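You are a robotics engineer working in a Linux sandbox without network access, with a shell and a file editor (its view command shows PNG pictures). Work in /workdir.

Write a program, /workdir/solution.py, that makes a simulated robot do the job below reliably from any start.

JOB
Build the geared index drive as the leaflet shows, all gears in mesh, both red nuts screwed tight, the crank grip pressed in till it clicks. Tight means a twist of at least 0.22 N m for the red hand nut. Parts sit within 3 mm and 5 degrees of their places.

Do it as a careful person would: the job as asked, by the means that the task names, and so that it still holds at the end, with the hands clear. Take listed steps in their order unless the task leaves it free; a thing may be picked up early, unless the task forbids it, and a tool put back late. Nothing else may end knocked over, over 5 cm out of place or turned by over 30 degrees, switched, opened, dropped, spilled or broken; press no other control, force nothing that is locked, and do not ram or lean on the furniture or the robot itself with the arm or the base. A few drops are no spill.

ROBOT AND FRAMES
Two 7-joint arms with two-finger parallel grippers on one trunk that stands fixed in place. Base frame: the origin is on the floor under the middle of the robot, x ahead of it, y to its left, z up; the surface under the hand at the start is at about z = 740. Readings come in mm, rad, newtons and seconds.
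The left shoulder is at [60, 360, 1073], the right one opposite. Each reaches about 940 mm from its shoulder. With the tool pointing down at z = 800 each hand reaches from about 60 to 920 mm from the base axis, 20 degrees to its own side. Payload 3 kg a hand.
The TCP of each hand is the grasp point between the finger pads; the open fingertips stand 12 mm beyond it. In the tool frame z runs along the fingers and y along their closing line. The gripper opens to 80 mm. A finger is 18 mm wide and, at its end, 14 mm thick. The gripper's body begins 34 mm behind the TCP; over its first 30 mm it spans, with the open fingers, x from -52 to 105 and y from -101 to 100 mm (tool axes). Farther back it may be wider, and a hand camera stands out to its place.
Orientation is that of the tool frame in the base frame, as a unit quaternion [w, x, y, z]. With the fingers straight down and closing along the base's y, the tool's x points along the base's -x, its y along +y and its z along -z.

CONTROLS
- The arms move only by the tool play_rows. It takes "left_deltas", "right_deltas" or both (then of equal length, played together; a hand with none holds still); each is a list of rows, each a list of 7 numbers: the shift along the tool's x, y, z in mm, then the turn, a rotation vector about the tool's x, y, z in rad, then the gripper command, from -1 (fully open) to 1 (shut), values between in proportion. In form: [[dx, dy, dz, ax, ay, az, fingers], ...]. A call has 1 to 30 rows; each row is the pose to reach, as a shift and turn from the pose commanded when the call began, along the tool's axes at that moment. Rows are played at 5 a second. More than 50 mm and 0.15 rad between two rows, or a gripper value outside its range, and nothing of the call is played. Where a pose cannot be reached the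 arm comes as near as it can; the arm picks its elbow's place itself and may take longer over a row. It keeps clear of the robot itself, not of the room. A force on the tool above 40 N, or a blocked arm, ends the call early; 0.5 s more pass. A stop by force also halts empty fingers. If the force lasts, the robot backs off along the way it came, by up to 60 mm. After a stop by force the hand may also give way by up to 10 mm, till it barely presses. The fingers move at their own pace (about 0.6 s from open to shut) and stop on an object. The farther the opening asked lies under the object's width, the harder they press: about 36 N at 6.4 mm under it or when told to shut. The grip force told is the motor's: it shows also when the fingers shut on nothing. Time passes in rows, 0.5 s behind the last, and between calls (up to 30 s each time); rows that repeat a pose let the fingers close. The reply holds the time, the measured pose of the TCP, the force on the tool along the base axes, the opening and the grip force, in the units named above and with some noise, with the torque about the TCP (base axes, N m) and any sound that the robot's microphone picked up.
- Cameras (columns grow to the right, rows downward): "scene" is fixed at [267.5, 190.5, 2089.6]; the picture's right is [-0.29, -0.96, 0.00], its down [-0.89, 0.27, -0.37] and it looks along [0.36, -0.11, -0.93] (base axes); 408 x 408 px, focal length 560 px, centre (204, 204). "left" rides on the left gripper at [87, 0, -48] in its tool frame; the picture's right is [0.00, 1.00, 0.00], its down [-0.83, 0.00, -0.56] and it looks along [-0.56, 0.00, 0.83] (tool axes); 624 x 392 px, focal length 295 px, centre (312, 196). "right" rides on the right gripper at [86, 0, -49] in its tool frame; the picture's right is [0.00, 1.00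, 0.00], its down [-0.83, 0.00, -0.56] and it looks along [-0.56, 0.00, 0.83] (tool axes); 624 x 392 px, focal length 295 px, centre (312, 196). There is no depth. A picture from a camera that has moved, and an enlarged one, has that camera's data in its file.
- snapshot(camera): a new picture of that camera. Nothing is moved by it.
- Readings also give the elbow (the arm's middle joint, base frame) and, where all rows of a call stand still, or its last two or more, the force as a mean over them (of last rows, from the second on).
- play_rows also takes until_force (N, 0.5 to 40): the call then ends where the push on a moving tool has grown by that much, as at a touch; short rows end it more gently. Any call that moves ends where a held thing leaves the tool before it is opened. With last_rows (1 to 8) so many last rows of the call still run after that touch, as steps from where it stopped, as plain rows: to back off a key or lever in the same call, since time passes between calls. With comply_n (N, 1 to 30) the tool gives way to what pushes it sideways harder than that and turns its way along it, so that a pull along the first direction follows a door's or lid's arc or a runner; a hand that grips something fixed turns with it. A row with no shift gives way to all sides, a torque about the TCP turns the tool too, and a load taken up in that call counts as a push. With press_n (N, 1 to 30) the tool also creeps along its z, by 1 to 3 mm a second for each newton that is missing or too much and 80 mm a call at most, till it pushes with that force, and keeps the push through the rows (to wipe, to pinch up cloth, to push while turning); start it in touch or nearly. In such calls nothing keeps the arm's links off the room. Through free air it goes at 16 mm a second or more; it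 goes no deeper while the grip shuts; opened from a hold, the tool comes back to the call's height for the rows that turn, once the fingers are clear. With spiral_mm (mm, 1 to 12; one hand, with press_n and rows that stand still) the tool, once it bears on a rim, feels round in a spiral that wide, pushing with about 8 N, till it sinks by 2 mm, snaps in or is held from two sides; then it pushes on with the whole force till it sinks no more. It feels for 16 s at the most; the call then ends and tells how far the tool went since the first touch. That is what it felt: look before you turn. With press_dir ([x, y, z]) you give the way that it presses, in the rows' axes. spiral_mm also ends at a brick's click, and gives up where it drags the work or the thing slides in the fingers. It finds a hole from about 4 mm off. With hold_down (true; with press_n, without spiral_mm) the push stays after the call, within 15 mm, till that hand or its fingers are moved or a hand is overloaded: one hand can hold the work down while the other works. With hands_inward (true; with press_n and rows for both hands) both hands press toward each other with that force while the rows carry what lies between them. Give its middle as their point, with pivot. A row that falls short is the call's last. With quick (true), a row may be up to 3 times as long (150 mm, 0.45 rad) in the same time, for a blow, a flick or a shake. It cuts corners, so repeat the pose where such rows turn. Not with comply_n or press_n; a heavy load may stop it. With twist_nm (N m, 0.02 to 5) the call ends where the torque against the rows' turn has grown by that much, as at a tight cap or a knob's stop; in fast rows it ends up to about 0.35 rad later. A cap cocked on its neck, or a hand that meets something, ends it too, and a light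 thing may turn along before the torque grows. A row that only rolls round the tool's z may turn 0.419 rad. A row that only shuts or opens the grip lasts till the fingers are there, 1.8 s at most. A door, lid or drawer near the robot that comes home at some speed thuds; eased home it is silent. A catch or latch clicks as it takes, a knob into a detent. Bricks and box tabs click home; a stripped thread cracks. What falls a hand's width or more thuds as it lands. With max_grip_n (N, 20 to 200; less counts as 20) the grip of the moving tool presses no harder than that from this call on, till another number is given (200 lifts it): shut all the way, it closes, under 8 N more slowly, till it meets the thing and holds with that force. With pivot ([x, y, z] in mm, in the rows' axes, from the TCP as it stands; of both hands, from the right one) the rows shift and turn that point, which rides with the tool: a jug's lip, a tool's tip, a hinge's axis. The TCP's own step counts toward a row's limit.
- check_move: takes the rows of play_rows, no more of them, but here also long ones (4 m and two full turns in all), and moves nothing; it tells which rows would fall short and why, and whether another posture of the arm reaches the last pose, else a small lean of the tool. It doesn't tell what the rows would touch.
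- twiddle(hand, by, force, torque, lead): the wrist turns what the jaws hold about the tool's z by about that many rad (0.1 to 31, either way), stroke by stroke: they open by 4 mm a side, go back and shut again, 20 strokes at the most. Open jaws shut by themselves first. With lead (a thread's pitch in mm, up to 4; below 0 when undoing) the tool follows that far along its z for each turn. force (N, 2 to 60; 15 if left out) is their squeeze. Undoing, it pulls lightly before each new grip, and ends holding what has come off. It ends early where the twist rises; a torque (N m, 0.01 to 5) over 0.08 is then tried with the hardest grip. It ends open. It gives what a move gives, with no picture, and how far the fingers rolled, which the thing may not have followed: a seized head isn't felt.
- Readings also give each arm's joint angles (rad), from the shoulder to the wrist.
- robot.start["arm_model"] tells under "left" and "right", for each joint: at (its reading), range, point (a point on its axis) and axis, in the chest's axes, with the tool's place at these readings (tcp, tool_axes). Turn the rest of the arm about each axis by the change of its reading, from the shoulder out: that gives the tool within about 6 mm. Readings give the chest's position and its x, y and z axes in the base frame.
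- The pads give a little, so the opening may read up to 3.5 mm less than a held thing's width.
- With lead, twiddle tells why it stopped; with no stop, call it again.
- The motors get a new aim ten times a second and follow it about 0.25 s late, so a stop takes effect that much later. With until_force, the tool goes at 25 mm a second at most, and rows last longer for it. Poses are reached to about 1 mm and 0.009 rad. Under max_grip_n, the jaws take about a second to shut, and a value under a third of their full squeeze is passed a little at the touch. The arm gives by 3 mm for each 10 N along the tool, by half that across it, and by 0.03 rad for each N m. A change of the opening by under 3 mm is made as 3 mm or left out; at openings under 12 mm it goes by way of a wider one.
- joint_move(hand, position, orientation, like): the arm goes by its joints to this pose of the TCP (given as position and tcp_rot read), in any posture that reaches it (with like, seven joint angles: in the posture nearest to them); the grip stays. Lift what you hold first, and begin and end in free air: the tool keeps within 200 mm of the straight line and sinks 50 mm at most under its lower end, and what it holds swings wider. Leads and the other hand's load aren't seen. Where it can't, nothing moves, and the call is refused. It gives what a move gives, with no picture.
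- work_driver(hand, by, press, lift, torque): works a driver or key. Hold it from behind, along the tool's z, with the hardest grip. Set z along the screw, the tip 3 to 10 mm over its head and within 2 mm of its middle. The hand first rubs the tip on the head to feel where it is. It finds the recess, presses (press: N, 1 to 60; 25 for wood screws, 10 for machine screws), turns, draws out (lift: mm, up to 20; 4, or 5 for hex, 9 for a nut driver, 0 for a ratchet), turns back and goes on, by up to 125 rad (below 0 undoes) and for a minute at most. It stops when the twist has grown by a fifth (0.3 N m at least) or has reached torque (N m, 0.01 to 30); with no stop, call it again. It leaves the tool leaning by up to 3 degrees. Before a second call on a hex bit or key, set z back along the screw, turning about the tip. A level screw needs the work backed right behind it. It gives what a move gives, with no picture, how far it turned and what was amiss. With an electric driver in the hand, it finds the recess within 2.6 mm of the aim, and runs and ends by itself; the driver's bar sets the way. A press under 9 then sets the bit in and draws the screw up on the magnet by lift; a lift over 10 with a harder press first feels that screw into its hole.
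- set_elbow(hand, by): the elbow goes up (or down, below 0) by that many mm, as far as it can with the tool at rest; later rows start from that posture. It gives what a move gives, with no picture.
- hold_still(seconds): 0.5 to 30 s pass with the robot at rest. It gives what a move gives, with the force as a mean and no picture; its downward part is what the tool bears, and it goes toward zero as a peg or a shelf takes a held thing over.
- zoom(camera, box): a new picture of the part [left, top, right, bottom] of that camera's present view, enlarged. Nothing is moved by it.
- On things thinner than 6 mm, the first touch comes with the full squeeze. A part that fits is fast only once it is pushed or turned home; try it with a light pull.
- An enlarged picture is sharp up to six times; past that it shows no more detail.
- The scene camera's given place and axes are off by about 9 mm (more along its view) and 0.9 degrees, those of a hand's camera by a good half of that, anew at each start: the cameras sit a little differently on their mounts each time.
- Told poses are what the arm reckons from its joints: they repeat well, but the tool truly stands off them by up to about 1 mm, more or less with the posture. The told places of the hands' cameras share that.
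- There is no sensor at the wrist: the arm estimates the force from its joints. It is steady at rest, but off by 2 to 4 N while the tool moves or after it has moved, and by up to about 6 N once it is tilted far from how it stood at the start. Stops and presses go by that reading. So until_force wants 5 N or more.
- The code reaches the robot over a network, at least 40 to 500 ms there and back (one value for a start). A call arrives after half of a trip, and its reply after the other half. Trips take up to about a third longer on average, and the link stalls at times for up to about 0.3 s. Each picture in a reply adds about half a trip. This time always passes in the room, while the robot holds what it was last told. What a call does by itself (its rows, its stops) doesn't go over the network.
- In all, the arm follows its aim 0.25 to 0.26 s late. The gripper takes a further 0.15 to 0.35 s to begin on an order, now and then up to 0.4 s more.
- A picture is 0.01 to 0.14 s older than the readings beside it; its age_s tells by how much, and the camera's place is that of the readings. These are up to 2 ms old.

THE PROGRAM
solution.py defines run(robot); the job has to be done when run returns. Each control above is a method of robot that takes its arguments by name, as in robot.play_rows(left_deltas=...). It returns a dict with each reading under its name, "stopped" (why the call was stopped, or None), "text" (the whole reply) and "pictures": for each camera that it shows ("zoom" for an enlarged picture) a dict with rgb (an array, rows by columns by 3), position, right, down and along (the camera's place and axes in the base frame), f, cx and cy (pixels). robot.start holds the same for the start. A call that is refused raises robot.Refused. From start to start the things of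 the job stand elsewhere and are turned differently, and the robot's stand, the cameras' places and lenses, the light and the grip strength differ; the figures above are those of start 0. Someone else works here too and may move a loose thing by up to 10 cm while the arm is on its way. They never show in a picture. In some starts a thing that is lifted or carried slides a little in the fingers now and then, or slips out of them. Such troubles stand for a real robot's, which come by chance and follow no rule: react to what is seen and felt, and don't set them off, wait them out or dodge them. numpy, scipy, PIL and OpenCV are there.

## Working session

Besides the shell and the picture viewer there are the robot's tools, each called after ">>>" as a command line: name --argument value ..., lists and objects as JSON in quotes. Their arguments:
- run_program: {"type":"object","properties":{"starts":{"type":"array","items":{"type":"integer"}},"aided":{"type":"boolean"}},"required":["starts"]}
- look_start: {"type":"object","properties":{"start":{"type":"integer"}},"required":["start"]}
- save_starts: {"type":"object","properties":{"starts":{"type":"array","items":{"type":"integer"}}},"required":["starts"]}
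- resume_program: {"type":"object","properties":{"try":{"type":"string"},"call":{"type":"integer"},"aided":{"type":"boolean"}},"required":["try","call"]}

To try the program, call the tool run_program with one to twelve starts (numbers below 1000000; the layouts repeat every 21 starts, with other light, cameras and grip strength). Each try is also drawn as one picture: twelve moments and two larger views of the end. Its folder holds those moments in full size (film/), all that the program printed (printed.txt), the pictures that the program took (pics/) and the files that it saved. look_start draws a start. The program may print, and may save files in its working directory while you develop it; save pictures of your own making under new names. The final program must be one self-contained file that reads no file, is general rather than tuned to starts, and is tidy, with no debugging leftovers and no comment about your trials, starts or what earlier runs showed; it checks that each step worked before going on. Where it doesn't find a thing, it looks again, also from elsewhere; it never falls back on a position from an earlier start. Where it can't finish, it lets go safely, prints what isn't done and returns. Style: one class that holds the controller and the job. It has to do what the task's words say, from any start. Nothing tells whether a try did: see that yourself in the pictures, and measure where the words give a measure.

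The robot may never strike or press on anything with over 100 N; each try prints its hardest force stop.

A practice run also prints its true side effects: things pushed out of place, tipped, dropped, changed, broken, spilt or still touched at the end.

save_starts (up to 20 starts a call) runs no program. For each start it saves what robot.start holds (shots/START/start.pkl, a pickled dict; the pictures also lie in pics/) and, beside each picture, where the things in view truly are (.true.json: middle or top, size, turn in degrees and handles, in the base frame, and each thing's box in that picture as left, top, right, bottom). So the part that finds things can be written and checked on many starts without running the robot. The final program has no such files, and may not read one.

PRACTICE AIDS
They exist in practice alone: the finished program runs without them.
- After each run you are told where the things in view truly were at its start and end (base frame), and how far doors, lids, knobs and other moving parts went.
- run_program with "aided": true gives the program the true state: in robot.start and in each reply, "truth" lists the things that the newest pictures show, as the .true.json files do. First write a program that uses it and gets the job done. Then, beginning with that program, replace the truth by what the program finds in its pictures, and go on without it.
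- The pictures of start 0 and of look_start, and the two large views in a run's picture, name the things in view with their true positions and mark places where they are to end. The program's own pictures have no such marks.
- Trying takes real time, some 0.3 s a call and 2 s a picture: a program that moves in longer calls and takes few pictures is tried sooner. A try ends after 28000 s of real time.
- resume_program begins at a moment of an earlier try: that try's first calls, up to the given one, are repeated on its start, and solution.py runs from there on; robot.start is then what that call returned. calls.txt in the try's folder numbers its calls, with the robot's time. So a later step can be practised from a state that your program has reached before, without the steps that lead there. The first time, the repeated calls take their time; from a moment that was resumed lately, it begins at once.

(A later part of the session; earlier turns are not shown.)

```bash
cd /workdir && cat vis.py
```

```text
from itertools import product
from types import SimpleNamespace

import cv2
import numpy as np
from scipy.optimize import least_squares
from scipy.spatial.transform import Rotation

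# ---------------------------------------------------------------- poses (4 x 4, mm)

def frame(at=(0, 0, 0), turn=(0, 0, 0)):
    """Pose from a position and a rotation vector."""
    pose = np.eye(4)
    pose[:3, :3] = cv2.Rodrigues(np.array(turn, float))[0]
    pose[:3, 3] = at
    return pose


def flat(x, y, z, yaw=0.0):
    """Upright pose, turned by yaw about the vertical."""
    return frame((x, y, z), (0, 0, yaw))


def inverse(pose):
    out = np.eye(4)
    out[:3, :3] = pose[:3, :3].T
    out[:3, 3] = -pose[:3, :3].T @ pose[:3, 3]
    return out


def apply(pose, points):
    return np.asarray(points, float) @ pose[:3, :3].T + pose[:3, 3]


def turn_of(pose):
    return Rotation.from_matrix(pose[:3, :3]).as_rotvec()


def yaw_of(pose):
    return np.arctan2(pose[1, 0], pose[0, 0])


def lean_of(pose):
    return np.arccos(np.clip(pose[2, 2], -1, 1))


def wrap(angle, period=2 * np.pi):
    return (angle + period / 2) % period - period / 2


def norm(vector):
    return np.linalg.norm(vector, axis=-1)


# ---------------------------------------------------------------- shapes

def circle(radius, at=(0, 0)):
    a = np.linspace(0, 2 * np.pi, 48, endpoint=False)
    return np.c_[np.cos(a), np.sin(a)] * radius + at


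def oblong(length, width, at=(0, 0)):
    return np.array([[1, 1], [-1, 1], [-1, -1], [1, -1]]) * [length / 2, width / 2] + at


def prism(outline, low, high, holes=(), rims=(0, 1), sides=True):
    """An outline drawn up from low to high; rims and sides name the edges that show."""
    origin = outline.min(0) - 1
    cell = max(0.2, np.ptp(outline, axis=0).max() / 700)
    size = np.ceil((outline.max(0) + 1 - origin) / cell).astype(int)
    mask = np.zeros(size[::-1], np.uint8)
    for ring, value in [(outline, 1)] + [(hole, 0) for hole in holes]:
        cv2.fillPoly(mask, [np.round((ring - origin) / cell * 16).astype(np.int32)], value, shift=4)
    mask = cv2.erode(mask, np.ones((3, 3), np.uint8), iterations=2)
    return SimpleNamespace(outline=outline, holes=list(holes), low=low, high=high, rims=rims, sides=sides,
                           origin=origin, cell=cell, mask=mask, profile=None)


def turned(profile):
    """A shape turned from (z, radius) points: discs to hide what is behind it, and the profile for its outline."""
    discs = [prism(circle(min(a[1], b[1])), a[0], b[0], rims=(), sides=False)
             for a, b in zip(profile, profile[1:]) if b[0] - a[0] > 2]
    discs[0].profile = np.array(profile, float)
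    return discs


def silhouette(profile, eye, step):
    """Points and tangents on the outline of a turned shape."""
    lengths = np.r_[0, np.cumsum(norm(np.diff(profile, axis=0)))]
    z, radii = (np.interp(np.union1d(lengths, np.arange(step / 2, lengths[-1], step)), lengths, v) for v in profile.T)
    rings = np.outer(radii, np.exp(1j * np.linspace(0, 2 * np.pi, max(24, int(60 / step)), endpoint=False)))
    mesh = np.dstack([rings.real, rings.imag, z[:, None] + 0 * rings.real])
    up, around = np.diff(mesh, axis=0), np.roll(mesh, -1, 1) - mesh
    facing = (np.cross(around[:-1] + around[1:], up) * (eye - mesh[:-1])).sum(2) > 0
    sides, rims = facing != np.roll(facing, 1, 1), facing[1:] != facing[:-1]
    tangents = np.vstack([up[sides], around[1:-1][rims]])
    return np.vstack([(mesh[:-1] + up / 2)[sides], (mesh + around / 2)[1:-1][rims]]), tangents / norm(tangents)[:, None]


def ring_samples(ring, step):
    """Evenly spaced points and tangents round a closed line."""
    sides = np.roll(ring, -1, 0) - ring
    lengths = norm(sides)
    ends = np.cumsum(lengths)
    count = max(16, int(ends[-1] / step))
    along = (np.arange(count) + 0.5) * ends[-1] / count
    i = np.searchsorted(ends, along)
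    tangents = sides[i] / lengths[i, None]
    return ring[i] + tangents * (along - ends[i] + lengths[i])[:, None], tangents


def edges_of(solids, eye, step):
    """Points and tangents on the edges of a shape, as seen from eye (in the shape's frame)."""
    points, tangents = [], []
    for solid in solids:
        if solid.profile is not None:
            p, t = silhouette(solid.profile, eye, step)
            points.append(p)
            tangents.append(t)
        for rim in solid.rims:
            for ring in [solid.outline] + solid.holes:
                p, t = ring_samples(ring, step)
                points.append(np.c_[p, np.full(len(p), (solid.low, solid.high)[rim])])
                tangents.append(np.c_[t, np.zeros(len(t))])
        if not solid.sides:
            continue
        feet = solid.outline
        if len(feet) > 4:
            sides, rays = np.roll(feet, -1, 0) - feet, eye[:2] - feet
            facing = sides[:, 0] * rays[:, 1] > sides[:, 1] * rays[:, 0]
            feet = feet[facing != np.roll(facing, 1)]
        z = np.arange(solid.low + step, solid.high - step / 2, step)
        for foot in feet:
            points.append(np.c_[np.tile(foot, (len(z), 1)), z])
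            tangents.append(np.tile([0., 0, 1], (len(z), 1)))
    return np.vstack(points), np.vstack(tangents)


def hidden(points, eye, solids):
    """Which points have one of the solids between them and the eye (all in the solids' frame)."""
    rays = eye - points
    rays[np.abs(rays) < 1e-6] = 1e-6
    out = np.zeros(len(points), bool)
    for solid in solids:
        a = (np.r_[solid.origin, solid.low + 0.3] - points) / rays
        b = (np.r_[solid.outline.max(0), solid.high - 0.3] - points) / rays
        enter = np.minimum(a, b).max(1).clip(0, None)
        leave = np.maximum(a, b).min(1).clip(None, 1)
        i = np.flatnonzero((leave > enter) & ~out)
        t = enter[i, None] + (leave - enter)[i, None] * np.linspace(0, 1, 24)
        cells = np.rint((points[i, None, :2] + t[..., None] * rays[i, None, :2] - solid.origin) / solid.cell).astype(int)
        rows, columns = solid.mask.shape
        out[i] = solid.mask[cells[..., 1].clip(0, rows - 1), cells[..., 0].clip(0, columns - 1)].any(1)
    return out


# ---------------------------------------------------------------- pictures

def make_view(picture, mount=np.eye(4), blockers=()):
    """A picture with its camera's told pose, its corrected pose and what may hide things in it."""
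    told = np.eye(4)
    axes = np.c_[picture["right"], picture["down"], picture["along"]]
    told[:3, :3] = Rotation.from_matrix(axes).as_matrix()
    told[:3, 3] = picture["position"]
    image = cv2.GaussianBlur(picture["rgb"].astype(np.float32), (0, 0), 0.8)
    return SimpleNamespace(image=image, told=told, pose=told @ mount, f=picture["f"], blockers=list(blockers),
                           centre=np.array([picture["cx"], picture["cy"]]) - 0.5, size=np.array(image.shape[1::-1]))


def project(view, points):
    local = apply(inverse(view.pose), points)
    return view.centre + view.f * local[..., :2] / local[..., 2:].clip(1, None)


def sample(image, pixels):
    pixels = np.ascontiguousarray(pixels, np.float32)
    return cv2.remap(image, pixels, None, cv2.INTER_LINEAR, borderMode=cv2.BORDER_REPLICATE)


def in_sight(view, points, margin=4):
    """Which world points lie inside the picture with nothing known in front of them."""
    pixels = project(view, points)
    seen = np.all((pixels > margin) & (pixels < view.size - 1 - margin), axis=1)
    for solids, pose in view.blockers:
        back = inverse(pose)
        seen[seen] = ~hidden(apply(back, points[seen]), apply(back, view.pose[:3, 3]), solids)
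    return seen


def visible_edges(view, solids, pose, spacing=5):
    """The shape's edge points that the view shows, their pixels and normals, and which run across the shape's x."""
    eye = apply(inverse(pose), view.pose[:3, 3])
    points, tangents = edges_of(solids, eye, max(0.6, spacing * norm(eye) / view.f))
    seen = in_sight(view, apply(pose, points))
    seen[seen] = ~hidden(points[seen], eye, solids)
    points, tangents = points[seen], tangents[seen]
    pixels = project(view, apply(pose, points))
    along = project(view, apply(pose, points + 0.1 * tangents)) - pixels
    along /= norm(along)[:, None] + 1e-9
    return points, pixels, np.c_[-along[:, 1], along[:, 0]], np.abs(tangents[:, 1]) > 0.6


def edge_profiles(view, pixels, normals, reach):
    """Contrast across each edge point, in whole pixels out to reach on either side."""
    steps = np.arange(-reach - 1, reach + 2)
    line = pixels[:, None] + normals[:, None] * steps[:, None]
    side = normals[:, None, ::-1] * [1.2, -1.2]
    colour = (sample(view.image, line - side) + sample(view.image, line) + sample(view.image, line + side)) / 3
    return norm(colour[:, 2:] - colour[:, :-2]) / np.sqrt(colour[:, 1:-1].mean(2) + 40)


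def nearest_edges(view, pixels, normals, reach):
    """Offset to the likeliest picture edge along each normal, and a weight that is 0 where none shows."""
    contrast = edge_profiles(view, pixels, normals, reach + 1)
    before, middle, after = contrast[:, :-2], contrast[:, 1:-1], contrast[:, 2:]
    steps = np.arange(-reach, reach + 1)
    merit = np.sqrt(middle) * ((middle >= before) & (middle > after)) * np.exp(-(steps / reach) ** 2)
    rows, i = np.arange(len(pixels)), merit.argmax(1)
    a, b, c = before[rows, i], middle[rows, i], after[rows, i]
    offsets = steps[i] + (0.5 * (a - c) / np.minimum(a - 2 * b + c, -1e-6)).clip(-0.5, 0.5)
    return offsets, ((b - 0.3) / 0.9).clip(0, 1) * (merit[rows, i] > 0)


def fit_edges(views, solids, model, spread, reaches):
    """Fit parameters so that the shape's edges lie on those in the views.

    model(x, view) gives the shape's pose in that view; x starts at zero, within about spread.
    reaches are the search widths of the rounds in mm. Returns x and the share of edges that were met,
    in which those along and those across the shape count alike.
    """
    spread = np.array(spread, float)
    x = np.zeros(len(spread))
    share = 0.0
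    for reach in reaches:
        slopes, rows = [], []
        for view in views:
            pose = model(x, view)
            points, pixels, normals, across = visible_edges(view, solids, pose)
            if len(points) < 8:
                continue
            world = apply(pose, points)
            per_mm = view.f / np.median(apply(inverse(view.pose), world)[:, 2])
            width = int(np.clip(round(reach * per_mm), 2, 60))
            offsets, weight = nearest_edges(view, pixels, normals, width)
            moved = [project(view, apply(model(x + d, view), points)) - pixels for d in np.diag(spread * 1e-3)]
            slopes.append(np.array([(m * normals).sum(1) * 1e3 for m in moved]).T)
            rows.append([offsets, weight, np.full(len(points), 0.3 * width), across])
        if not slopes:
            return x, 0.0
        slope, (miss, weight, scale, across) = np.vstack(slopes), np.hstack(rows)
        step = np.zeros(len(x))
        for _ in range(6):
            w = weight / (1 + ((miss - slope @ step) / scale) ** 2) ** 2 / (2 * scale) ** 2
            step = np.linalg.solve((slope.T * w) @ slope + np.eye(len(x)), slope.T @ (w * miss) - x / spread)
        x = x + step * spread
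        met = (np.abs(miss - slope @ step) < 1.6 * scale) * np.minimum(1, 2 * weight)
        share = np.sqrt(np.prod([met[across == side].sum() / (np.sum(across == side) + 1) for side in (0, 1)]))
    return x, share
```

```bash
cd /workdir && cat parts.py
```

```text
# ---------------------------------------------------------------- the kit

def gear(teeth, holes=()):
    """A module 4 gear wheel with a tooth on its x axis."""
    flank = np.array([(-5.1, 2.65), (-2.5, 2.75), (0, 2.45), (2, 1.8), (3.6, 1.0)]) + [2 * teeth, 0]
    tooth = np.vstack([flank * [1, -1], flank[::-1]]) @ [1, 1j]
    ring = np.concatenate([tooth * np.exp(2j * np.pi * k / teeth) for k in range(teeth)])
    return prism(np.c_[ring.real, ring.imag], 0, 12, holes, sides=False)


def lobed():
    a = np.linspace(0, 2 * np.pi, 72, endpoint=False)
    return np.c_[np.cos(a), np.sin(a)] * (16.45 + 1.95 * np.cos(6 * a))[:, None]


def ring_mark(radius, z, at=(0, 0)):
    return prism(circle(radius, at), z - 0.1, z, rims=(1,), sides=False)


def surface_points(solids, step=4.0):
    """Points over a shape's sides and tops, for keeping clear of it."""
    points = []
    for solid in solids:
        ring = ring_samples(solid.outline, step)[0]
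        for z in np.linspace(solid.low, solid.high, int((solid.high - solid.low) / 7) + 2):
            points.append(np.c_[ring, np.full(len(ring), z)])
        stride = int(2 * step / solid.cell)
        top = np.argwhere(solid.mask[::stride, ::stride])[:, ::-1] * stride * solid.cell + solid.origin
        points.append(np.c_[top, np.full(len(top), solid.high)])
    return np.vstack(points)


def grasp(width, floor, middle, step=None, first=0.0):
    """Jaws across width, with their tips at height floor and their hold about height middle.

    The closing line lies at first plus any multiple of step degrees (any way if None).
    """
    angles = np.radians(first + np.arange(0, 360, step or 15))
    return SimpleNamespace(width=width, floor=floor, middle=middle, angles=angles)


def kind(name, solids, face, colour, folds, grasps=()):
    """A sort of thing. face indexes the solid whose top is looked for; it looks the same in folds turns (0: round)."""
    cloud = surface_points(solids)
    corners = len(solids[face].outline)
    pitch = 2 * np.pi / (corners // 10 if corners > 100 else max(2, folds))
    return SimpleNamespace(name=name, solids=solids, face=solids[face], colour=np.array(colour), folds=folds,
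                           pitch=pitch, grasps=grasps, cloud=cloud, height=max(s.high for s in solids),
                           radius=norm(cloud[:, :2]).max())


# Pins of the base, from the middle of its top: x, y, height.
LEFT_STUD, MIDDLE_AXLE, INDEX_AXLE, RIGHT_STUD = (-112, 20, 72), (-45, 20, 52), (39, 20, 52), (118, 20, 72)
CRANK_AXLE = (-81, -42.35, 44)
PINS = LEFT_STUD, MIDDLE_AXLE, INDEX_AXLE, RIGHT_STUD, CRANK_AXLE
BASE_HEIGHT, BOARD_HEIGHT = 18.0, 9.0
BORE = circle(4.2)

# Colours are log(R/G), log(B/G) and log brightness, each less the bench top's.
BASE = kind("base", [prism(oblong(315.9, 206.3), -18, -6.2, sides=False),
                     prism(oblong(289.4, 179.7), -6.2, -0.5, rims=(1,), sides=False)]
            + [prism(circle(4, pin[:2]), 0, pin[2] - 1) for pin in PINS]
            + [ring_mark(3, pin[2], pin[:2]) for pin in PINS], 0, (0.26, -0.45, 0.45), 1)
BOARD = kind("peg board", [prism(oblong(195, 125), 0, BOARD_HEIGHT)], 0, (0.3, -0.44, 0.08), 2)
BOARD.cloud = np.vstack([BOARD.cloud, list(product((-63, -57, -3, 3, 57, 63), (-35, -30, 30, 35), (16, 23)))])
WHITE_SPACER = kind("white spacer", [prism(circle(11.93), 0, 8, [BORE])], 0, (0.18, -0.18, 0.62), 0,
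                    [grasp(24, 2, 5)])
BLUE_SPACER = kind("blue spacer", [prism(circle(11.93), 0, 21, [BORE])], 0, (-0.27, 0.27, -0.16), 0,
                   [grasp(24, 6, 13)])
MIDDLE_GEAR = kind("middle gear", [gear(24), prism(oblong(17.8, 17.8), 12, 24, [BORE])],
                   0, (0.27, -0.54, 0.3), 4, [grasp(18, 13.5, 19, 90)])
CRANK_GEAR = kind("crank gear", [gear(12), prism(circle(12.95), 12, 28),
                                 prism(oblong(17.8, 17.8), 28, 40, [BORE])],
                  0, (0.56, -0.55, -0.14), 4, [grasp(18, 29.5, 35, 90), grasp(26, 14, 21)])
PINION = kind("pinion", [gear(12, [oblong(18.8, 18.8)])], 0, (0.45, -0.39, -0.41), 4,
              [grasp(54, 2.2, 7, 30, 15)])
INDEX_GEAR = kind("index gear", [gear(30), prism(circle(14.95), 12, 23.5, [BORE])]
                  + [prism(apply(flat(0, 0, 0, k * np.pi / 3), np.c_[oblong(14.8, 3.7, (42, 0)), np.zeros(4)])[:, :2],
                           11.9, 12, rims=(1,), sides=False) for k in range(6)],
                  0, (0.23, -0.37, 0.45), 6, [grasp(30, 13.5, 18.5)])
PILLAR = kind("pillar", [prism(circle(9.95), 0, 45, [circle(4.4)])], 0, (0.38, -0.47, 0.2), 0,
              [grasp(20, 31, 38)])
BRIDGE = kind("bridge", [prism(oblong(261.5, 27.8), 0.3, 12, [circle(4.5, (x, 0)) for x in (-115, -48, 36, 115)])],
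              0, (0.56, -0.51, -0.05), 1, [grasp(28, 2.2, 7, 180, 90)])
NUT = kind("nut", [prism(circle(9.1), 0, 6.6, rims=(0,)), prism(lobed(), 6.6, 18.4), ring_mark(5.5, 19)],
           1, (0.97, -0.34, -0.12), 6, [grasp(33, 4, 12, 60, 30)])
ARM = kind("crank arm", [prism(oblong(57.8, 31.8), 0, 12, [oblong(18.9, 18.9, (-13, 0)), oblong(8.6, 8.6, (17, 0))])],
           0, (0.25, -0.39, 0.38), 1, [grasp(32, 2.2, 7, 180, 90), grasp(58, 2.2, 7, 180)])
GRIP = kind("crank grip", turned([(0, 0), (0, 3.1), (0.8, 3.9), (10, 3.9), (10, 8), (13.9, 8), (19.1, 10.45),
                                  (38.9, 10.45), (40.5, 9.3), (42, 6.2), (42, 0)])
            + [prism(circle(10.2), 38.5, 40, rims=(), sides=False)], -1, (0.4, -0.35, -0.62), 0, [grasp(21, 24, 31)])


# ---------------------------------------------------------------- finding things

def tones(image):
    logs = np.log(image + 6)
    return np.dstack([logs[..., 0] - logs[..., 1], logs[..., 2] - logs[..., 1], np.log(image.mean(2) + 6)])


def bench_tones(view):
    """The view's colours measured against those of the blue bench top."""
    colours = tones(view.image)
    blueness = colours[..., 1] - colours[..., 0]
    return colours - np.median(colours[blueness > np.percentile(blueness, 97) - 0.25], axis=0)


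def is_bench(colours):
    return (np.abs(colours[..., 1] - colours[..., 0]) < 0.3) & (colours[..., 2] > -1.0)


def likeness(colours, colour):
    return np.exp(-0.5 * (((colours - colour) / [0.11, 0.11, 0.35]) ** 2).sum(-1))


def plan_view(view, z, cell):
    """A level grid of world points at height z under the view, their pixels, and which are in the picture."""
    eye, along = view.pose[:3, 3], view.pose[:3, 2]
    centre = eye + along * (z - eye[2]) / along[2]
    steps = np.arange(-1, 1, cell / (1.1 * (eye[2] - z) + 40)) * (1.1 * (eye[2] - z) + 40)
    points = np.stack([*np.meshgrid(centre[0] + steps, centre[1] + steps), np.full((len(steps),) * 2, z)], -1)
    pixels = project(view, points)
    inside = np.all((pixels > 1) & (pixels < view.size - 2), axis=-1)
    return points, pixels, inside


def candidates(view, sort, level, count=4):
    """Likely upright poses of a thing whose origin is at height level, by its top's outline and colour."""
    cell = 1.2 if sort.radius < 70 else 2.0
    face = sort.face
    points, pixels, inside = plan_view(view, level + face.high, cell)
    image = sample(view.image, pixels)
    gx, gy = (cv2.Sobel(image, cv2.CV_32F, *d, scale=0.25) for d in ((1, 0), (0, 1)))
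    doubled = ((gx + 1j * gy) ** 2).sum(2)
    strength = np.sqrt(np.abs(doubled) / (image.mean(2) + 40))
    doubled *= inside * np.minimum(1, strength / 1.5) / (np.abs(doubled) + 1e-6)
    layers = np.dstack([doubled.real, doubled.imag, likeness(sample(bench_tones(view), pixels), sort.colour) * inside])
    layers = cv2.GaussianBlur(layers.astype(np.float32), (0, 0), 0.8)
    rim, tangents = (np.vstack(v) @ [1, 1j] for v in zip(*(ring_samples(r, cell) for r in [face.outline] + face.holes)))
    stride = max(1, int(cell / face.cell))
    top = (np.argwhere(face.mask[::stride, ::stride])[:, ::-1] * stride * face.cell + face.origin) @ [1, 1j]
    half = int(np.abs(rim).max() / cell) + 2
    yaws = np.arange(0, sort.pitch, 1.6 / half) if sort.folds else [0.0]
    best, best_yaw = np.full(inside.shape, -9.0), np.zeros(inside.shape)
    for yaw in yaws:
        turn = np.exp(1j * yaw)
        pattern = np.zeros((2 * half + 1, 2 * half + 1, 3), np.float32)
        normals = -(tangents * turn) ** 2
        for layer, spots, values in ((0, rim, normals.real), (1, rim, normals.imag), (2, top, 0.6)):
            spots = spots * turn / cell + half * (1 + 1j)
            np.add.at(pattern[..., layer], (np.rint(spots.imag).astype(int), np.rint(spots.real).astype(int)),
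                      values / len(spots))
        score = np.pad(cv2.matchTemplate(layers, pattern, cv2.TM_CCORR), half)
        best_yaw[score > best] = yaw
        best = np.maximum(best, score)
    found = []
    for _ in range(count):
        row, column = np.unravel_index(best.argmax(), best.shape)
        if best[row, column] < 0.45:
            break
        found.append(flat(*points[row, column, :2], level, best_yaw[row, column]))
        cv2.circle(best, (int(column), int(row)), min(half, 15), -9, -1)
    return found


def top_likeness(view, sort, pose):
    """How well the colour of the thing's top, where it shows, suits its sort."""
    face = sort.face
    stride = max(1, int(np.sqrt(face.mask.sum() / 300)))
    top = np.argwhere(face.mask[::stride, ::stride])[:, ::-1] * stride * face.cell + face.origin
    top = np.c_[top, np.full(len(top), face.high)]
    top = apply(pose, top[~hidden(top, apply(inverse(pose), view.pose[:3, 3]), sort.solids)])
    top = top[in_sight(view, top)]
    if len(top) < 20:
        return 0.0
    colour = np.median(sample(bench_tones(view), project(view, top)[None])[0], axis=0)
    top_likeness.last = colour  #DBG
    return likeness(colour, sort.colour)


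def fit_pose(views, sort, pose, spread, reaches):
    """Refine a pose; spread is how far it may be off along and about its own x, y and z."""
    spread = np.array(spread, float)
    if not sort.folds:
        spread[5] = 0
    free = np.flatnonzero(spread)

    def model(x, view=None):
        change = np.zeros(6)
        change[free] = x
        return pose @ frame(change[:3], change[3:])

    x, share = fit_edges(views, sort.solids, model, spread[free], reaches)
    return model(x), share


def fit_any_turn(views, sort, pose, spread, reaches):
    """Refine a pose, trying each turn in which the outline alone looks the same."""
    starts = product((0, 6, -6, 12, -12) if sort is BRIDGE else (0,), (0, 0.35, -0.35) if sort is NUT else (0,))
    pose, share = max((fit_pose(views, sort, pose @ flat(x, 0, 0, a), spread, reaches) for x, a in starts),
                      key=lambda fit: fit[1])
    turns = np.arange(sort.pitch, 2 * np.pi / sort.folds - 0.01, sort.pitch) if sort.folds else []
    if share < 0.4 or not len(turns):
        return pose, share
    other = max((fit_pose(views, sort, pose @ flat(0, 0, 0, a), spread, reaches[-2:]) for a in turns),
                key=lambda fit: fit[1])
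    return other if other[1] > share + 0.01 else (pose, share)


def find(view, sort, level):
    """Things of this sort standing at this level in the view, as (merit, pose), the best first."""
    found = []
    for pose in candidates(view, sort, level):
        pose, share = fit_any_turn([view], sort, pose, (3, 3, 1.5, 0, 0, 0.05), (3, 2, 1.5))
        if share > 0.45 and in_sight(view, apply(pose, sort.cloud)).mean() > 0.6:
            found.append((share * top_likeness(view, sort, pose) ** 0.3, pose))
    return sorted(found, key=lambda f: -f[0])
```

```bash
cd /workdir && sed -n 1,420p job.py
```

```text
# ---------------------------------------------------------------- the hand

SIDE = {"left": 1, "right": -1}
FINGERS_DOWN = np.diag([-1.0, 1, -1, 1])
FINGERTIP = 12.0
SLIDE_OPENING = 24.0
THREAD_PITCH = 1.25
NUT_TORQUE = 0.35
SQUARE_FITS = "pinion", "crank arm", "crank grip"
SLEEVES = "white spacer", "blue spacer", "pillar"
ON_BOARD = *SLEEVES, "crank grip"


def tool_pose(at, yaw, tilt=0.0):
    """Fingers down, leaning by tilt away from the camera's side; at yaw 0 the camera is on the robot's side."""
    return flat(*at, yaw) @ frame(turn=(0, -tilt, 0)) @ FINGERS_DOWN


def raised(pose, by):
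    return frame((0, 0, by)) @ pose


def heading(tool):
    return np.arctan2(-tool[0, 1], tool[1, 1])


def finger_solids(opening):
    """The fingers, a little oversize, as they hide things from the camera."""
    return [prism(oblong(width, thick, (0, side * (opening / 2 + middle))), low, high)
            for side in (1, -1) for width, thick, middle, low, high in ((21, 16, 8.5, -7, 13.5), (25, 22, 18, -40, -5))]


def hand_boxes(opening):
    """The hand as boxes (middle, half size) in the tool frame; the first two are the pads, short of their tips."""
    pads = [((0, side * (opening / 2 + 7.5), 1.5), (9.5, 7.5, 7.5)) for side in (1, -1)]
    shanks = [((0, side * (opening / 2 + 17.5), -20), (11, 9.5, 14)) for side in (1, -1)]
    return np.array(pads + shanks + [((0, 0, -87), (22, 103, 53)), ((-37, 0, -64), (16, 17, 20)),
                                     ((67, 0, -74), (46, 15, 27)), ((0, 0, -180), (48, 48, 80))])


def box_gap(points, pose, boxes):
    """Least distance from world points to boxes that stand in the frame pose."""
    local = apply(inverse(pose), points)
    local = local[np.all(np.abs(local) < np.max(np.abs(boxes[:, 0]) + boxes[:, 1], axis=0) + 40, axis=1)]
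    outside = np.abs(local[:, None] - boxes[:, 0]) - boxes[:, 1]
    return np.min(norm(outside.clip(0, None)) + outside.max(-1).clip(None, 0), initial=40)


def lowest(pose, boxes):
    return np.min(apply(pose, boxes[:, 0])[:, 2] - boxes[:, 1] @ np.abs(pose[2, :3]))


def bounds(sort):
    low, high = sort.cloud.min(0), sort.cloud.max(0)
    return np.array([[(low + high) / 2, (high - low) / 2]])


def hold_pose(way, angle, tilt):
    """The tool in a part's frame for one way of grasping it."""
    reach = (way.middle - way.floor - 9 * abs(np.sin(tilt))) / np.cos(tilt)
    return tool_pose((0, 0, way.middle), angle - np.pi / 2, tilt) @ frame((0, 0, reach - FINGERTIP))


# ---------------------------------------------------------------- the job

class Builder:
    """Finds the kit with the hand cameras and builds the drive in the leaflet's order."""

    def __init__(self, robot):
        self.robot = robot
        self.state = dict(robot.start)
        self.jaw = {hand: 80.0 for hand in SIDE}
        self.mount = {hand: np.eye(4) for hand in SIDE}
        self.cameras = {hand: make_view(robot.start["pictures"][hand]) for hand in SIDE}
        self.lens = {hand: inverse(self.tool(hand)) @ self.cameras[hand].told for hand in SIDE}
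        self.looks = {hand: 1 for hand in SIDE}
        self.at_rest = True
        self.arms = {hand: self.measure_arm(hand) for hand in SIDE}
        self.base = None
        self.bench = None
        self.leaflet = np.zeros((0, 3))
        self.felt = np.zeros((0, 3))
        self.board = self.new_part(BOARD)
        middle = self.new_part(MIDDLE_GEAR, MIDDLE_AXLE, 8)
        crank = self.new_part(CRANK_GEAR, CRANK_AXLE, 8, middle)
        pinion = self.new_part(PINION, MIDDLE_AXLE, 20, middle)
        arm = self.new_part(ARM, CRANK_AXLE, 36, crank)
        self.parts = [self.new_part(WHITE_SPACER, MIDDLE_AXLE, 0), self.new_part(WHITE_SPACER, CRANK_AXLE, 0),
                      self.new_part(BLUE_SPACER, INDEX_AXLE, 0), middle, crank, pinion,
                      self.new_part(INDEX_GEAR, INDEX_AXLE, 21, pinion),
                      self.new_part(PILLAR, LEFT_STUD, 0), self.new_part(PILLAR, RIGHT_STUD, 0),
                      self.new_part(BRIDGE, (3, 20, 72), 45),
                      self.new_part(NUT, LEFT_STUD, 57), self.new_part(NUT, RIGHT_STUD, 57),
                      arm, self.new_part(GRIP, CRANK_AXLE, 38, arm)]

    @staticmethod
    def new_part(sort, pin=None, level=0, mate=None):
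        """pose is in the world while loose, in the tool while in hand, and in the base's frame once fitted."""
        return SimpleNamespace(sort=sort, pin=pin, level=level, mate=mate, pose=None, last_seen=None, hand=None,
                               fitted=False, done=False)

    # ------------------------------------------------------------ arms

    def call(self, control, **arguments):
        reply = getattr(self.robot, control)(**arguments)
        self.state.update(reply)
        self.at_rest = control == "hold_still"
        return reply

    def tool(self, hand):
        w, x, y, z = self.state[f"{hand}_tcp_rot"]
        return frame(self.state[f"{hand}_position"], Rotation.from_quat([x, y, z, w]).as_rotvec())

    def opening(self, hand):
        return self.state[f"{hand}_gripper_width"]

    def measure_arm(self, hand):
        model = self.state["arm_model"][hand]
        shoulder, elbow, wrist = np.array(model["point"])[[0, 3, 4]]
        offset = np.array(model["tcp"]) - wrist
        along = abs(offset @ model["axis"][6])
        return SimpleNamespace(shoulder=self.state["chest position"] + shoulder @ np.array(self.state["chest axes"]),
                               span=norm(elbow - shoulder) + norm(wrist - elbow), along=along,
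                               across=np.sqrt(offset @ offset - along ** 2), roll=model["range"][6])

    def spare_reach(self, hand, tool):
        """How far the arm is from being stretched out at this pose."""
        arm = self.arms[hand]
        line = tool[:3, 3] - arm.along * tool[:3, 2] - arm.shoulder
        along = line @ tool[:3, 2]
        return arm.span - np.hypot(norm(line - along * tool[:3, 2]) - arm.across, along)

    def roll(self, hand, tool):
        """The last joint's angle at this pose, about, and the arm's bearing."""
        arm = self.arms[hand]
        line = tool[:3, 3] - arm.along * tool[:3, 2] - arm.shoulder
        bearing, middle = np.arctan2(line[1], line[0]), np.mean(arm.roll)
        return middle + wrap(SIDE[hand] * (heading(tool) - bearing) - middle), bearing

    def reaches(self, hand, tool, spare=8):
        low, high = self.arms[hand].roll
        return self.spare_reach(hand, tool) > spare and low + 0.2 < self.roll(hand, tool)[0] < high - 0.1

    def pulled_in(self, hand, tool, spare=25):
        """The pose, slid toward the shoulder as far as it takes to reach it."""
        toward = (self.arms[hand].shoulder - tool[:3, 3]) * [1, 1, 0]
        for _ in range(80):
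            if self.spare_reach(hand, tool) > spare:
                break
            tool = frame(5 * toward / norm(toward)) @ tool
        return tool

    def between(self, hand, start, goal, step, pace=1.0):
        """Poses up to goal, turning the way that the wrist allows; pace above 1 turns late, below 1 early."""
        yaws = [bearing + SIDE[hand] * roll for roll, bearing in (self.roll(hand, start), self.roll(hand, goal))]
        leans = [flat(0, 0, 0, -yaw) @ pose for yaw, pose in zip(yaws, (start, goal))]
        lean = turn_of(inverse(leans[0]) @ leans[1])
        line = goal[:3, 3] - start[:3, 3]
        turn = np.hypot(yaws[1] - yaws[0], norm(lean)) * max(1, pace)
        count = int(max(norm(line) * max(1, 1 / pace) / step, turn / min(0.13, step / 200))) + 1
        poses = []
        for t in np.arange(1, count + 1) / count:
            gone, turned = (t, t ** pace) if pace >= 1 else (t ** (1 / pace), t)
            pose = flat(0, 0, 0, yaws[0] + turned * (yaws[1] - yaws[0])) @ leans[0] @ frame(turn=turned * lean)
            pose[:3, 3] = start[:3, 3] + gone * line
            poses.append(pose)
        return poses

    def play(self, hand, steps, **options):
        """Play poses given in the tool's present frame; a held thing that gets away ends the step."""
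        rows = [[*map(float, step[:3, 3]), *map(float, turn_of(step)), 1 - self.jaw[hand] / 40] for step in steps]
        reply = self.call("play_rows", **{f"{hand}_deltas": rows}, **options)
        self.check_hold(hand)
        return reply

    def check_hold(self, hand):
        part = self.held(hand)
        if part and self.opening(hand) < min(way.width for way in part.sort.grasps) - 7:
            self.lose(part)
            raise RuntimeError(f"the {part.sort.name} slipped out of the fingers")

    def follow(self, hand, poses, **options):
        """Go through world poses; returns why the arm stopped early, if it did."""
        for i in range(0, len(poses), 22):
            back = inverse(self.tool(hand))
            reply = self.play(hand, [back @ pose for pose in poses[i:i + 22]], **options)
            if reply["stopped"]:
                return reply["stopped"]
        return None

    def move(self, hand, goal, step=40, **options):
        return self.follow(hand, self.between(hand, self.tool(hand), goal, step), **options)

    def rise(self, hand, by, step=15, **options):
        return self.move(hand, raised(self.tool(hand), by), step, **options)

    def settle(self, hand, goal):
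        """Close the last tenths of a millimetre."""
        for _ in range(3):
            miss = inverse(self.tool(hand)) @ goal
            if norm(miss[:2, 3]) < 0.35 and abs(miss[2, 3]) < 0.7 and norm(turn_of(miss)) < 0.005:
                break
            self.move(hand, goal, 15)

    def set_jaws(self, hand, opening):
        self.jaw[hand] = float(np.clip(opening, 0, 80))
        self.play(hand, [np.eye(4)])

    def travel(self, hand, goal):
        """Go to goal: straight up, across just over everything in the way, and straight down."""
        start, cloud = self.tool(hand), self.obstacles()
        best = None
        for level in min(start[2, 3], goal[2, 3]) + np.array([0, 20, 40, 60, 90, 120, 160]):
            ends = [raised(pose, max(0, level - pose[2, 3])) for pose in (start, goal)]
            for pace in (1, 2.5, 0.4):
                across = self.between(hand, *ends, 30 if self.held(hand) else 45, pace)
                gap = min(min(self.gap(hand, pose, cloud), self.spare_reach(hand, pose) + 10) for pose in across)
                if best is None or gap > best[0] + 1:
                    best = gap, ends, across
                if gap > 14:
                    break
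            if best[0] > 14:
                break
        gap, ends, across = best
        if gap < 3:
            raise RuntimeError("no clear way for the hand")
        up = self.between(hand, start, ends[0], 25) if ends[0][2, 3] > start[2, 3] else []
        down = self.between(hand, ends[1], goal, 25) if ends[1][2, 3] > goal[2, 3] else []
        stopped = self.follow(hand, up + up[-1:] + across + (across[-1:] + down if down else []))
        if stopped or norm(self.tool(hand)[:3, 3] - goal[:3, 3]) > 8:
            raise RuntimeError(f"the {hand} hand didn't get there ({stopped})")

    def park(self, hand):
        shoulder = self.arms[hand].shoulder
        place = shoulder + [470, 0, -90]
        if norm(self.tool(hand)[:3, 3] - place) > 20:
            self.travel(hand, tool_pose(place, 0))

    def take_turn(self, hand):
        """Get the other hand out of this one's way."""
        other = "left" if hand == "right" else "right"
        if SIDE[other] * self.tool(other)[1, 3] < 330 or self.tool(other)[2, 3] < self.bench_level() + 200:
            self.park(other)

    # ------------------------------------------------------------ what stands where

    def bench_level(self):
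        return 740.0 if self.base is None else self.base[2, 3] - BASE_HEIGHT

    def held(self, hand):
        return next((part for part in self.parts if part.hand == hand), None)

    def pose_of(self, part):
        if part.hand:
            return self.tool(part.hand) @ part.pose
        return self.base @ part.pose if part.fitted else part.pose

    def lose(self, part):
        """Forget where the part is; the search for it begins where it last was."""
        part.last_seen = self.pose_of(part)[:3, 3]
        part.pose, part.hand, part.fitted = None, None, False

    def standing(self, *but):
        """Sort and pose of each known thing that isn't in a hand."""
        but = [id(thing) for thing in but]
        things = [(p.sort, self.pose_of(p)) for p in self.parts + [self.board]
                  if p.pose is not None and not p.hand and id(p) not in but]
        return things + ([] if self.base is None or id(BASE) in but else [(BASE, self.base)])

    def obstacles(self, *but):
        return np.vstack([self.leaflet, self.felt] + [apply(pose, sort.cloud) for sort, pose in self.standing(*but)])

    def hand_gap(self, tool, opening, cloud):
        boxes = hand_boxes(opening)
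        return min(box_gap(cloud, tool, boxes), lowest(tool, boxes) - self.bench_level())

    def gap(self, hand, tool, cloud):
        """Room round the hand and what it carries."""
        gap, part = self.hand_gap(tool, self.opening(hand), cloud), self.held(hand)
        if part:
            pose, boxes = tool @ part.pose, bounds(part.sort)
            gap = min(gap, box_gap(cloud, pose, boxes), lowest(pose, boxes) - self.bench_level())
        return gap

    # ------------------------------------------------------------ looking

    def look(self, hand, points=None):
        """A view from the hand's camera: all of it, or enlarged to show these world points."""
        if not self.at_rest:
            self.call("hold_still", seconds=0.6)
        if points is None:
            picture = self.robot.snapshot(camera=hand)["pictures"][hand]
        else:
            camera = self.camera_at(hand, self.tool(hand))
            pixels = project(camera, points).clip(0, camera.size)
            half = camera.size / 2 * np.clip(np.max((np.ptp(pixels, axis=0) + 24) / camera.size), 1 / 6, 1)
            middle = np.clip((pixels.min(0) + pixels.max(0)) / 2, half, camera.size - half)
            box = [int(round(v)) for v in (*(middle - half), *(middle + half))]
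            picture = self.robot.zoom(camera=hand, box=box)["pictures"]["zoom"]
        view = make_view(picture, self.mount[hand])
        self.looks[hand] += 1
        change = inverse(self.tool(hand) @ self.lens[hand]) @ view.told
        self.note("lens", hand, change[:3, 3], np.degrees(turn_of(change)))  #DBG
        self.lens[hand] = self.lens[hand] @ frame(change[:3, 3] / self.looks[hand], turn_of(change) / self.looks[hand])
        view.tool = view.told @ inverse(self.lens[hand])
        view.fingers = finger_solids(self.opening(hand))
        return view

    def camera_at(self, hand, tool):
        """The view that the hand would have from a pose, without its picture."""
        camera = self.cameras[hand]
        return SimpleNamespace(pose=tool @ self.lens[hand] @ self.mount[hand], f=camera.f, centre=camera.centre,
                               size=camera.size, tool=tool, fingers=finger_solids(self.opening(hand)))

    def screened(self, views, but=None):
        """Tell the views what is known to stand in them, other than the thing looked for."""
        for view in views:
            view.blockers = [(view.fingers, view.tool)] + [(sort.solids, pose) for sort, pose in self.standing(but)]
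            view.blockers += [(p.sort.solids, view.tool @ p.pose) for p in self.parts if p.hand and p is not but]
        return views

    def find_base(self):
        """First rough pose of the base, before the cameras are calibrated."""
        level = self.bench_level() + BASE_HEIGHT
        for x, y, z, yaw in ((560, 100, 300, 0), (480, 250, 360, 0), (480, -50, 360, 0), (620, 100, 360, -0.6)):
            self.take_turn("left")
            self.travel("left", tool_pose((x, y, level + z), yaw))
            views = self.screened([self.look("left")])
            fits = [self.fit_base_roughly(views, pose @ flat(0, 0, 0, turn))
                    for pose in candidates(views[0], BASE, level) for turn in (0, np.pi)]
            pose, share = max(fits, key=lambda fit: fit[1], default=(None, 0))
            self.note("base", share, pose)  #DBG
            if share > 0.7:
                self.base = flat(*pose[:2, 3], level, yaw_of(pose))
                return
        raise RuntimeError("the base wasn't found")

    @staticmethod
    def fit_base_roughly(views, pose):
        """Fit the rim to the bench top's border first, which nothing else resembles, then all edges."""
        view = views[0]
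        wood = cv2.GaussianBlur(200 * np.float32(~is_bench(bench_tones(view))), (0, 0), 1.5)
        border = SimpleNamespace(**{**vars(view), "image": np.dstack([wood] * 3)})
        rim = SimpleNamespace(solids=BASE.solids[:1], folds=1)
        pose, _ = fit_pose([border], rim, pose, (15, 15, 10, 0.015, 0.015, 0.05), (30, 20, 12, 8, 5))
        return fit_pose(views, BASE, pose, (3, 3, 3, 0.015, 0.015, 0.01), (5, 3, 2, 2))

    def calibrate(self, hand):
        """Find how the camera truly sits on the hand, from views of the base in differing poses."""
        self.take_turn(hand)
        aim = apply(self.base, (0, 0, 20)) - [0, 20 * (1 - SIDE[hand]), 0]
        views, seen = [], []
        for yaw, tilt in ((0, 0), (0, 22), (60, -10), (-75, 0), (-150, -28), (-150, 0), (-30, -20), (30, 10)):
            tool = tool_pose((0, 0, 0), np.radians(SIDE[hand] * yaw), np.radians(tilt))
            camera = tool @ self.lens[hand]
            self.travel(hand, self.pulled_in(hand, frame(aim - 250 * camera[:3, 2] - camera[:3, 3]) @ tool))
            view = self.screened([self.look(hand)], BASE)[0]
            pose, share = self.fit_base_roughly([view], self.base)
            self.note("calibration view", share, pose)  #DBG
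            if share > 0.7:
                views.append(view)
                seen.append(inverse(view.pose) @ pose)
            if len(views) == 6:
                break
        if len(views) < 4:
            raise RuntimeError(f"the {hand} camera couldn't be calibrated")
        self.base[2, 3] = self.feel_base(hand)
        corners = np.array(list(product((-100, 100), (-50, 50), (0, 50))))

        def misses(x):
            mount, base = frame(x[:3], x[3:6] / 100), self.base @ flat(*x[6:8], 0, x[8] / 100)
            return np.ravel([apply(v.told @ mount @ pose, corners) - apply(base, corners) for v, pose in zip(views, seen)])

        fit = least_squares(misses, np.zeros(9), loss="soft_l1", f_scale=0.5)
        self.note("mount", fit.x, np.std(fit.fun), np.abs(fit.fun).max())  #DBG
        if np.median(np.abs(fit.fun)) > 1:
            raise RuntimeError(f"the {hand} camera's views don't agree")
        self.mount[hand] = frame(fit.x[:3], fit.x[3:6] / 100)
        self.base = self.base @ flat(*fit.x[6:8], 0, fit.x[8] / 100)
        for view in views:
            view.pose = view.told @ self.mount[hand]
        return views

    def feel_base(self, hand):
        """The height of the base's top, by a light touch."""
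        self.jaw[hand] = SLIDE_OPENING
        self.travel(hand, tool_pose(apply(self.base, (60, -62, FINGERTIP + 22)), yaw_of(self.base) + np.pi / 2))
        if not self.rise(hand, -40, 2, until_force=6):
            raise RuntimeError("the base wasn't felt")
        level = self.tool(hand)[2, 3] - FINGERTIP
        self.note("felt", level, self.state[f"{hand}_contact_force"])  #DBG
        self.rise(hand, 25, 8)
        return level

    def view_from(self, hand, x, y, height, yaw=0.0):
        """A whole view from over a spot given from the base's middle."""
        self.take_turn(hand)
        if self.jaw[hand] < 80 and not self.held(hand):
            self.jaw[hand] = 80.0
        self.travel(hand, self.pulled_in(hand, tool_pose(self.base[:3, 3] + [x, y, height], yaw)))
        return self.look(hand)

    def survey(self):
        """Calibrate both cameras and find the bench top, the leaflet and every part."""
        self.find_base()
        views = self.calibrate("right")[:1] + self.view_side("right")
        views += self.calibrate("left")[:1] + self.view_side("left")
        self.spot_all(views)
        self.map_bench(views)
        for part in self.parts:
            if part.pose is not None and self.behind_leaflet(part.pose[:3, 3]):
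                part.pose = None

    def view_side(self, hand):
        """Views of this hand's side of the bench."""
        spots = ((50, -280), (-70, -320), (-190, -320)) if hand == "right" else (
            (-190, 0), (50, 60), (60, 280), (-70, 290), (-190, 290))
        return [self.view_from(hand, x, y, 215) for x, y in spots]
```

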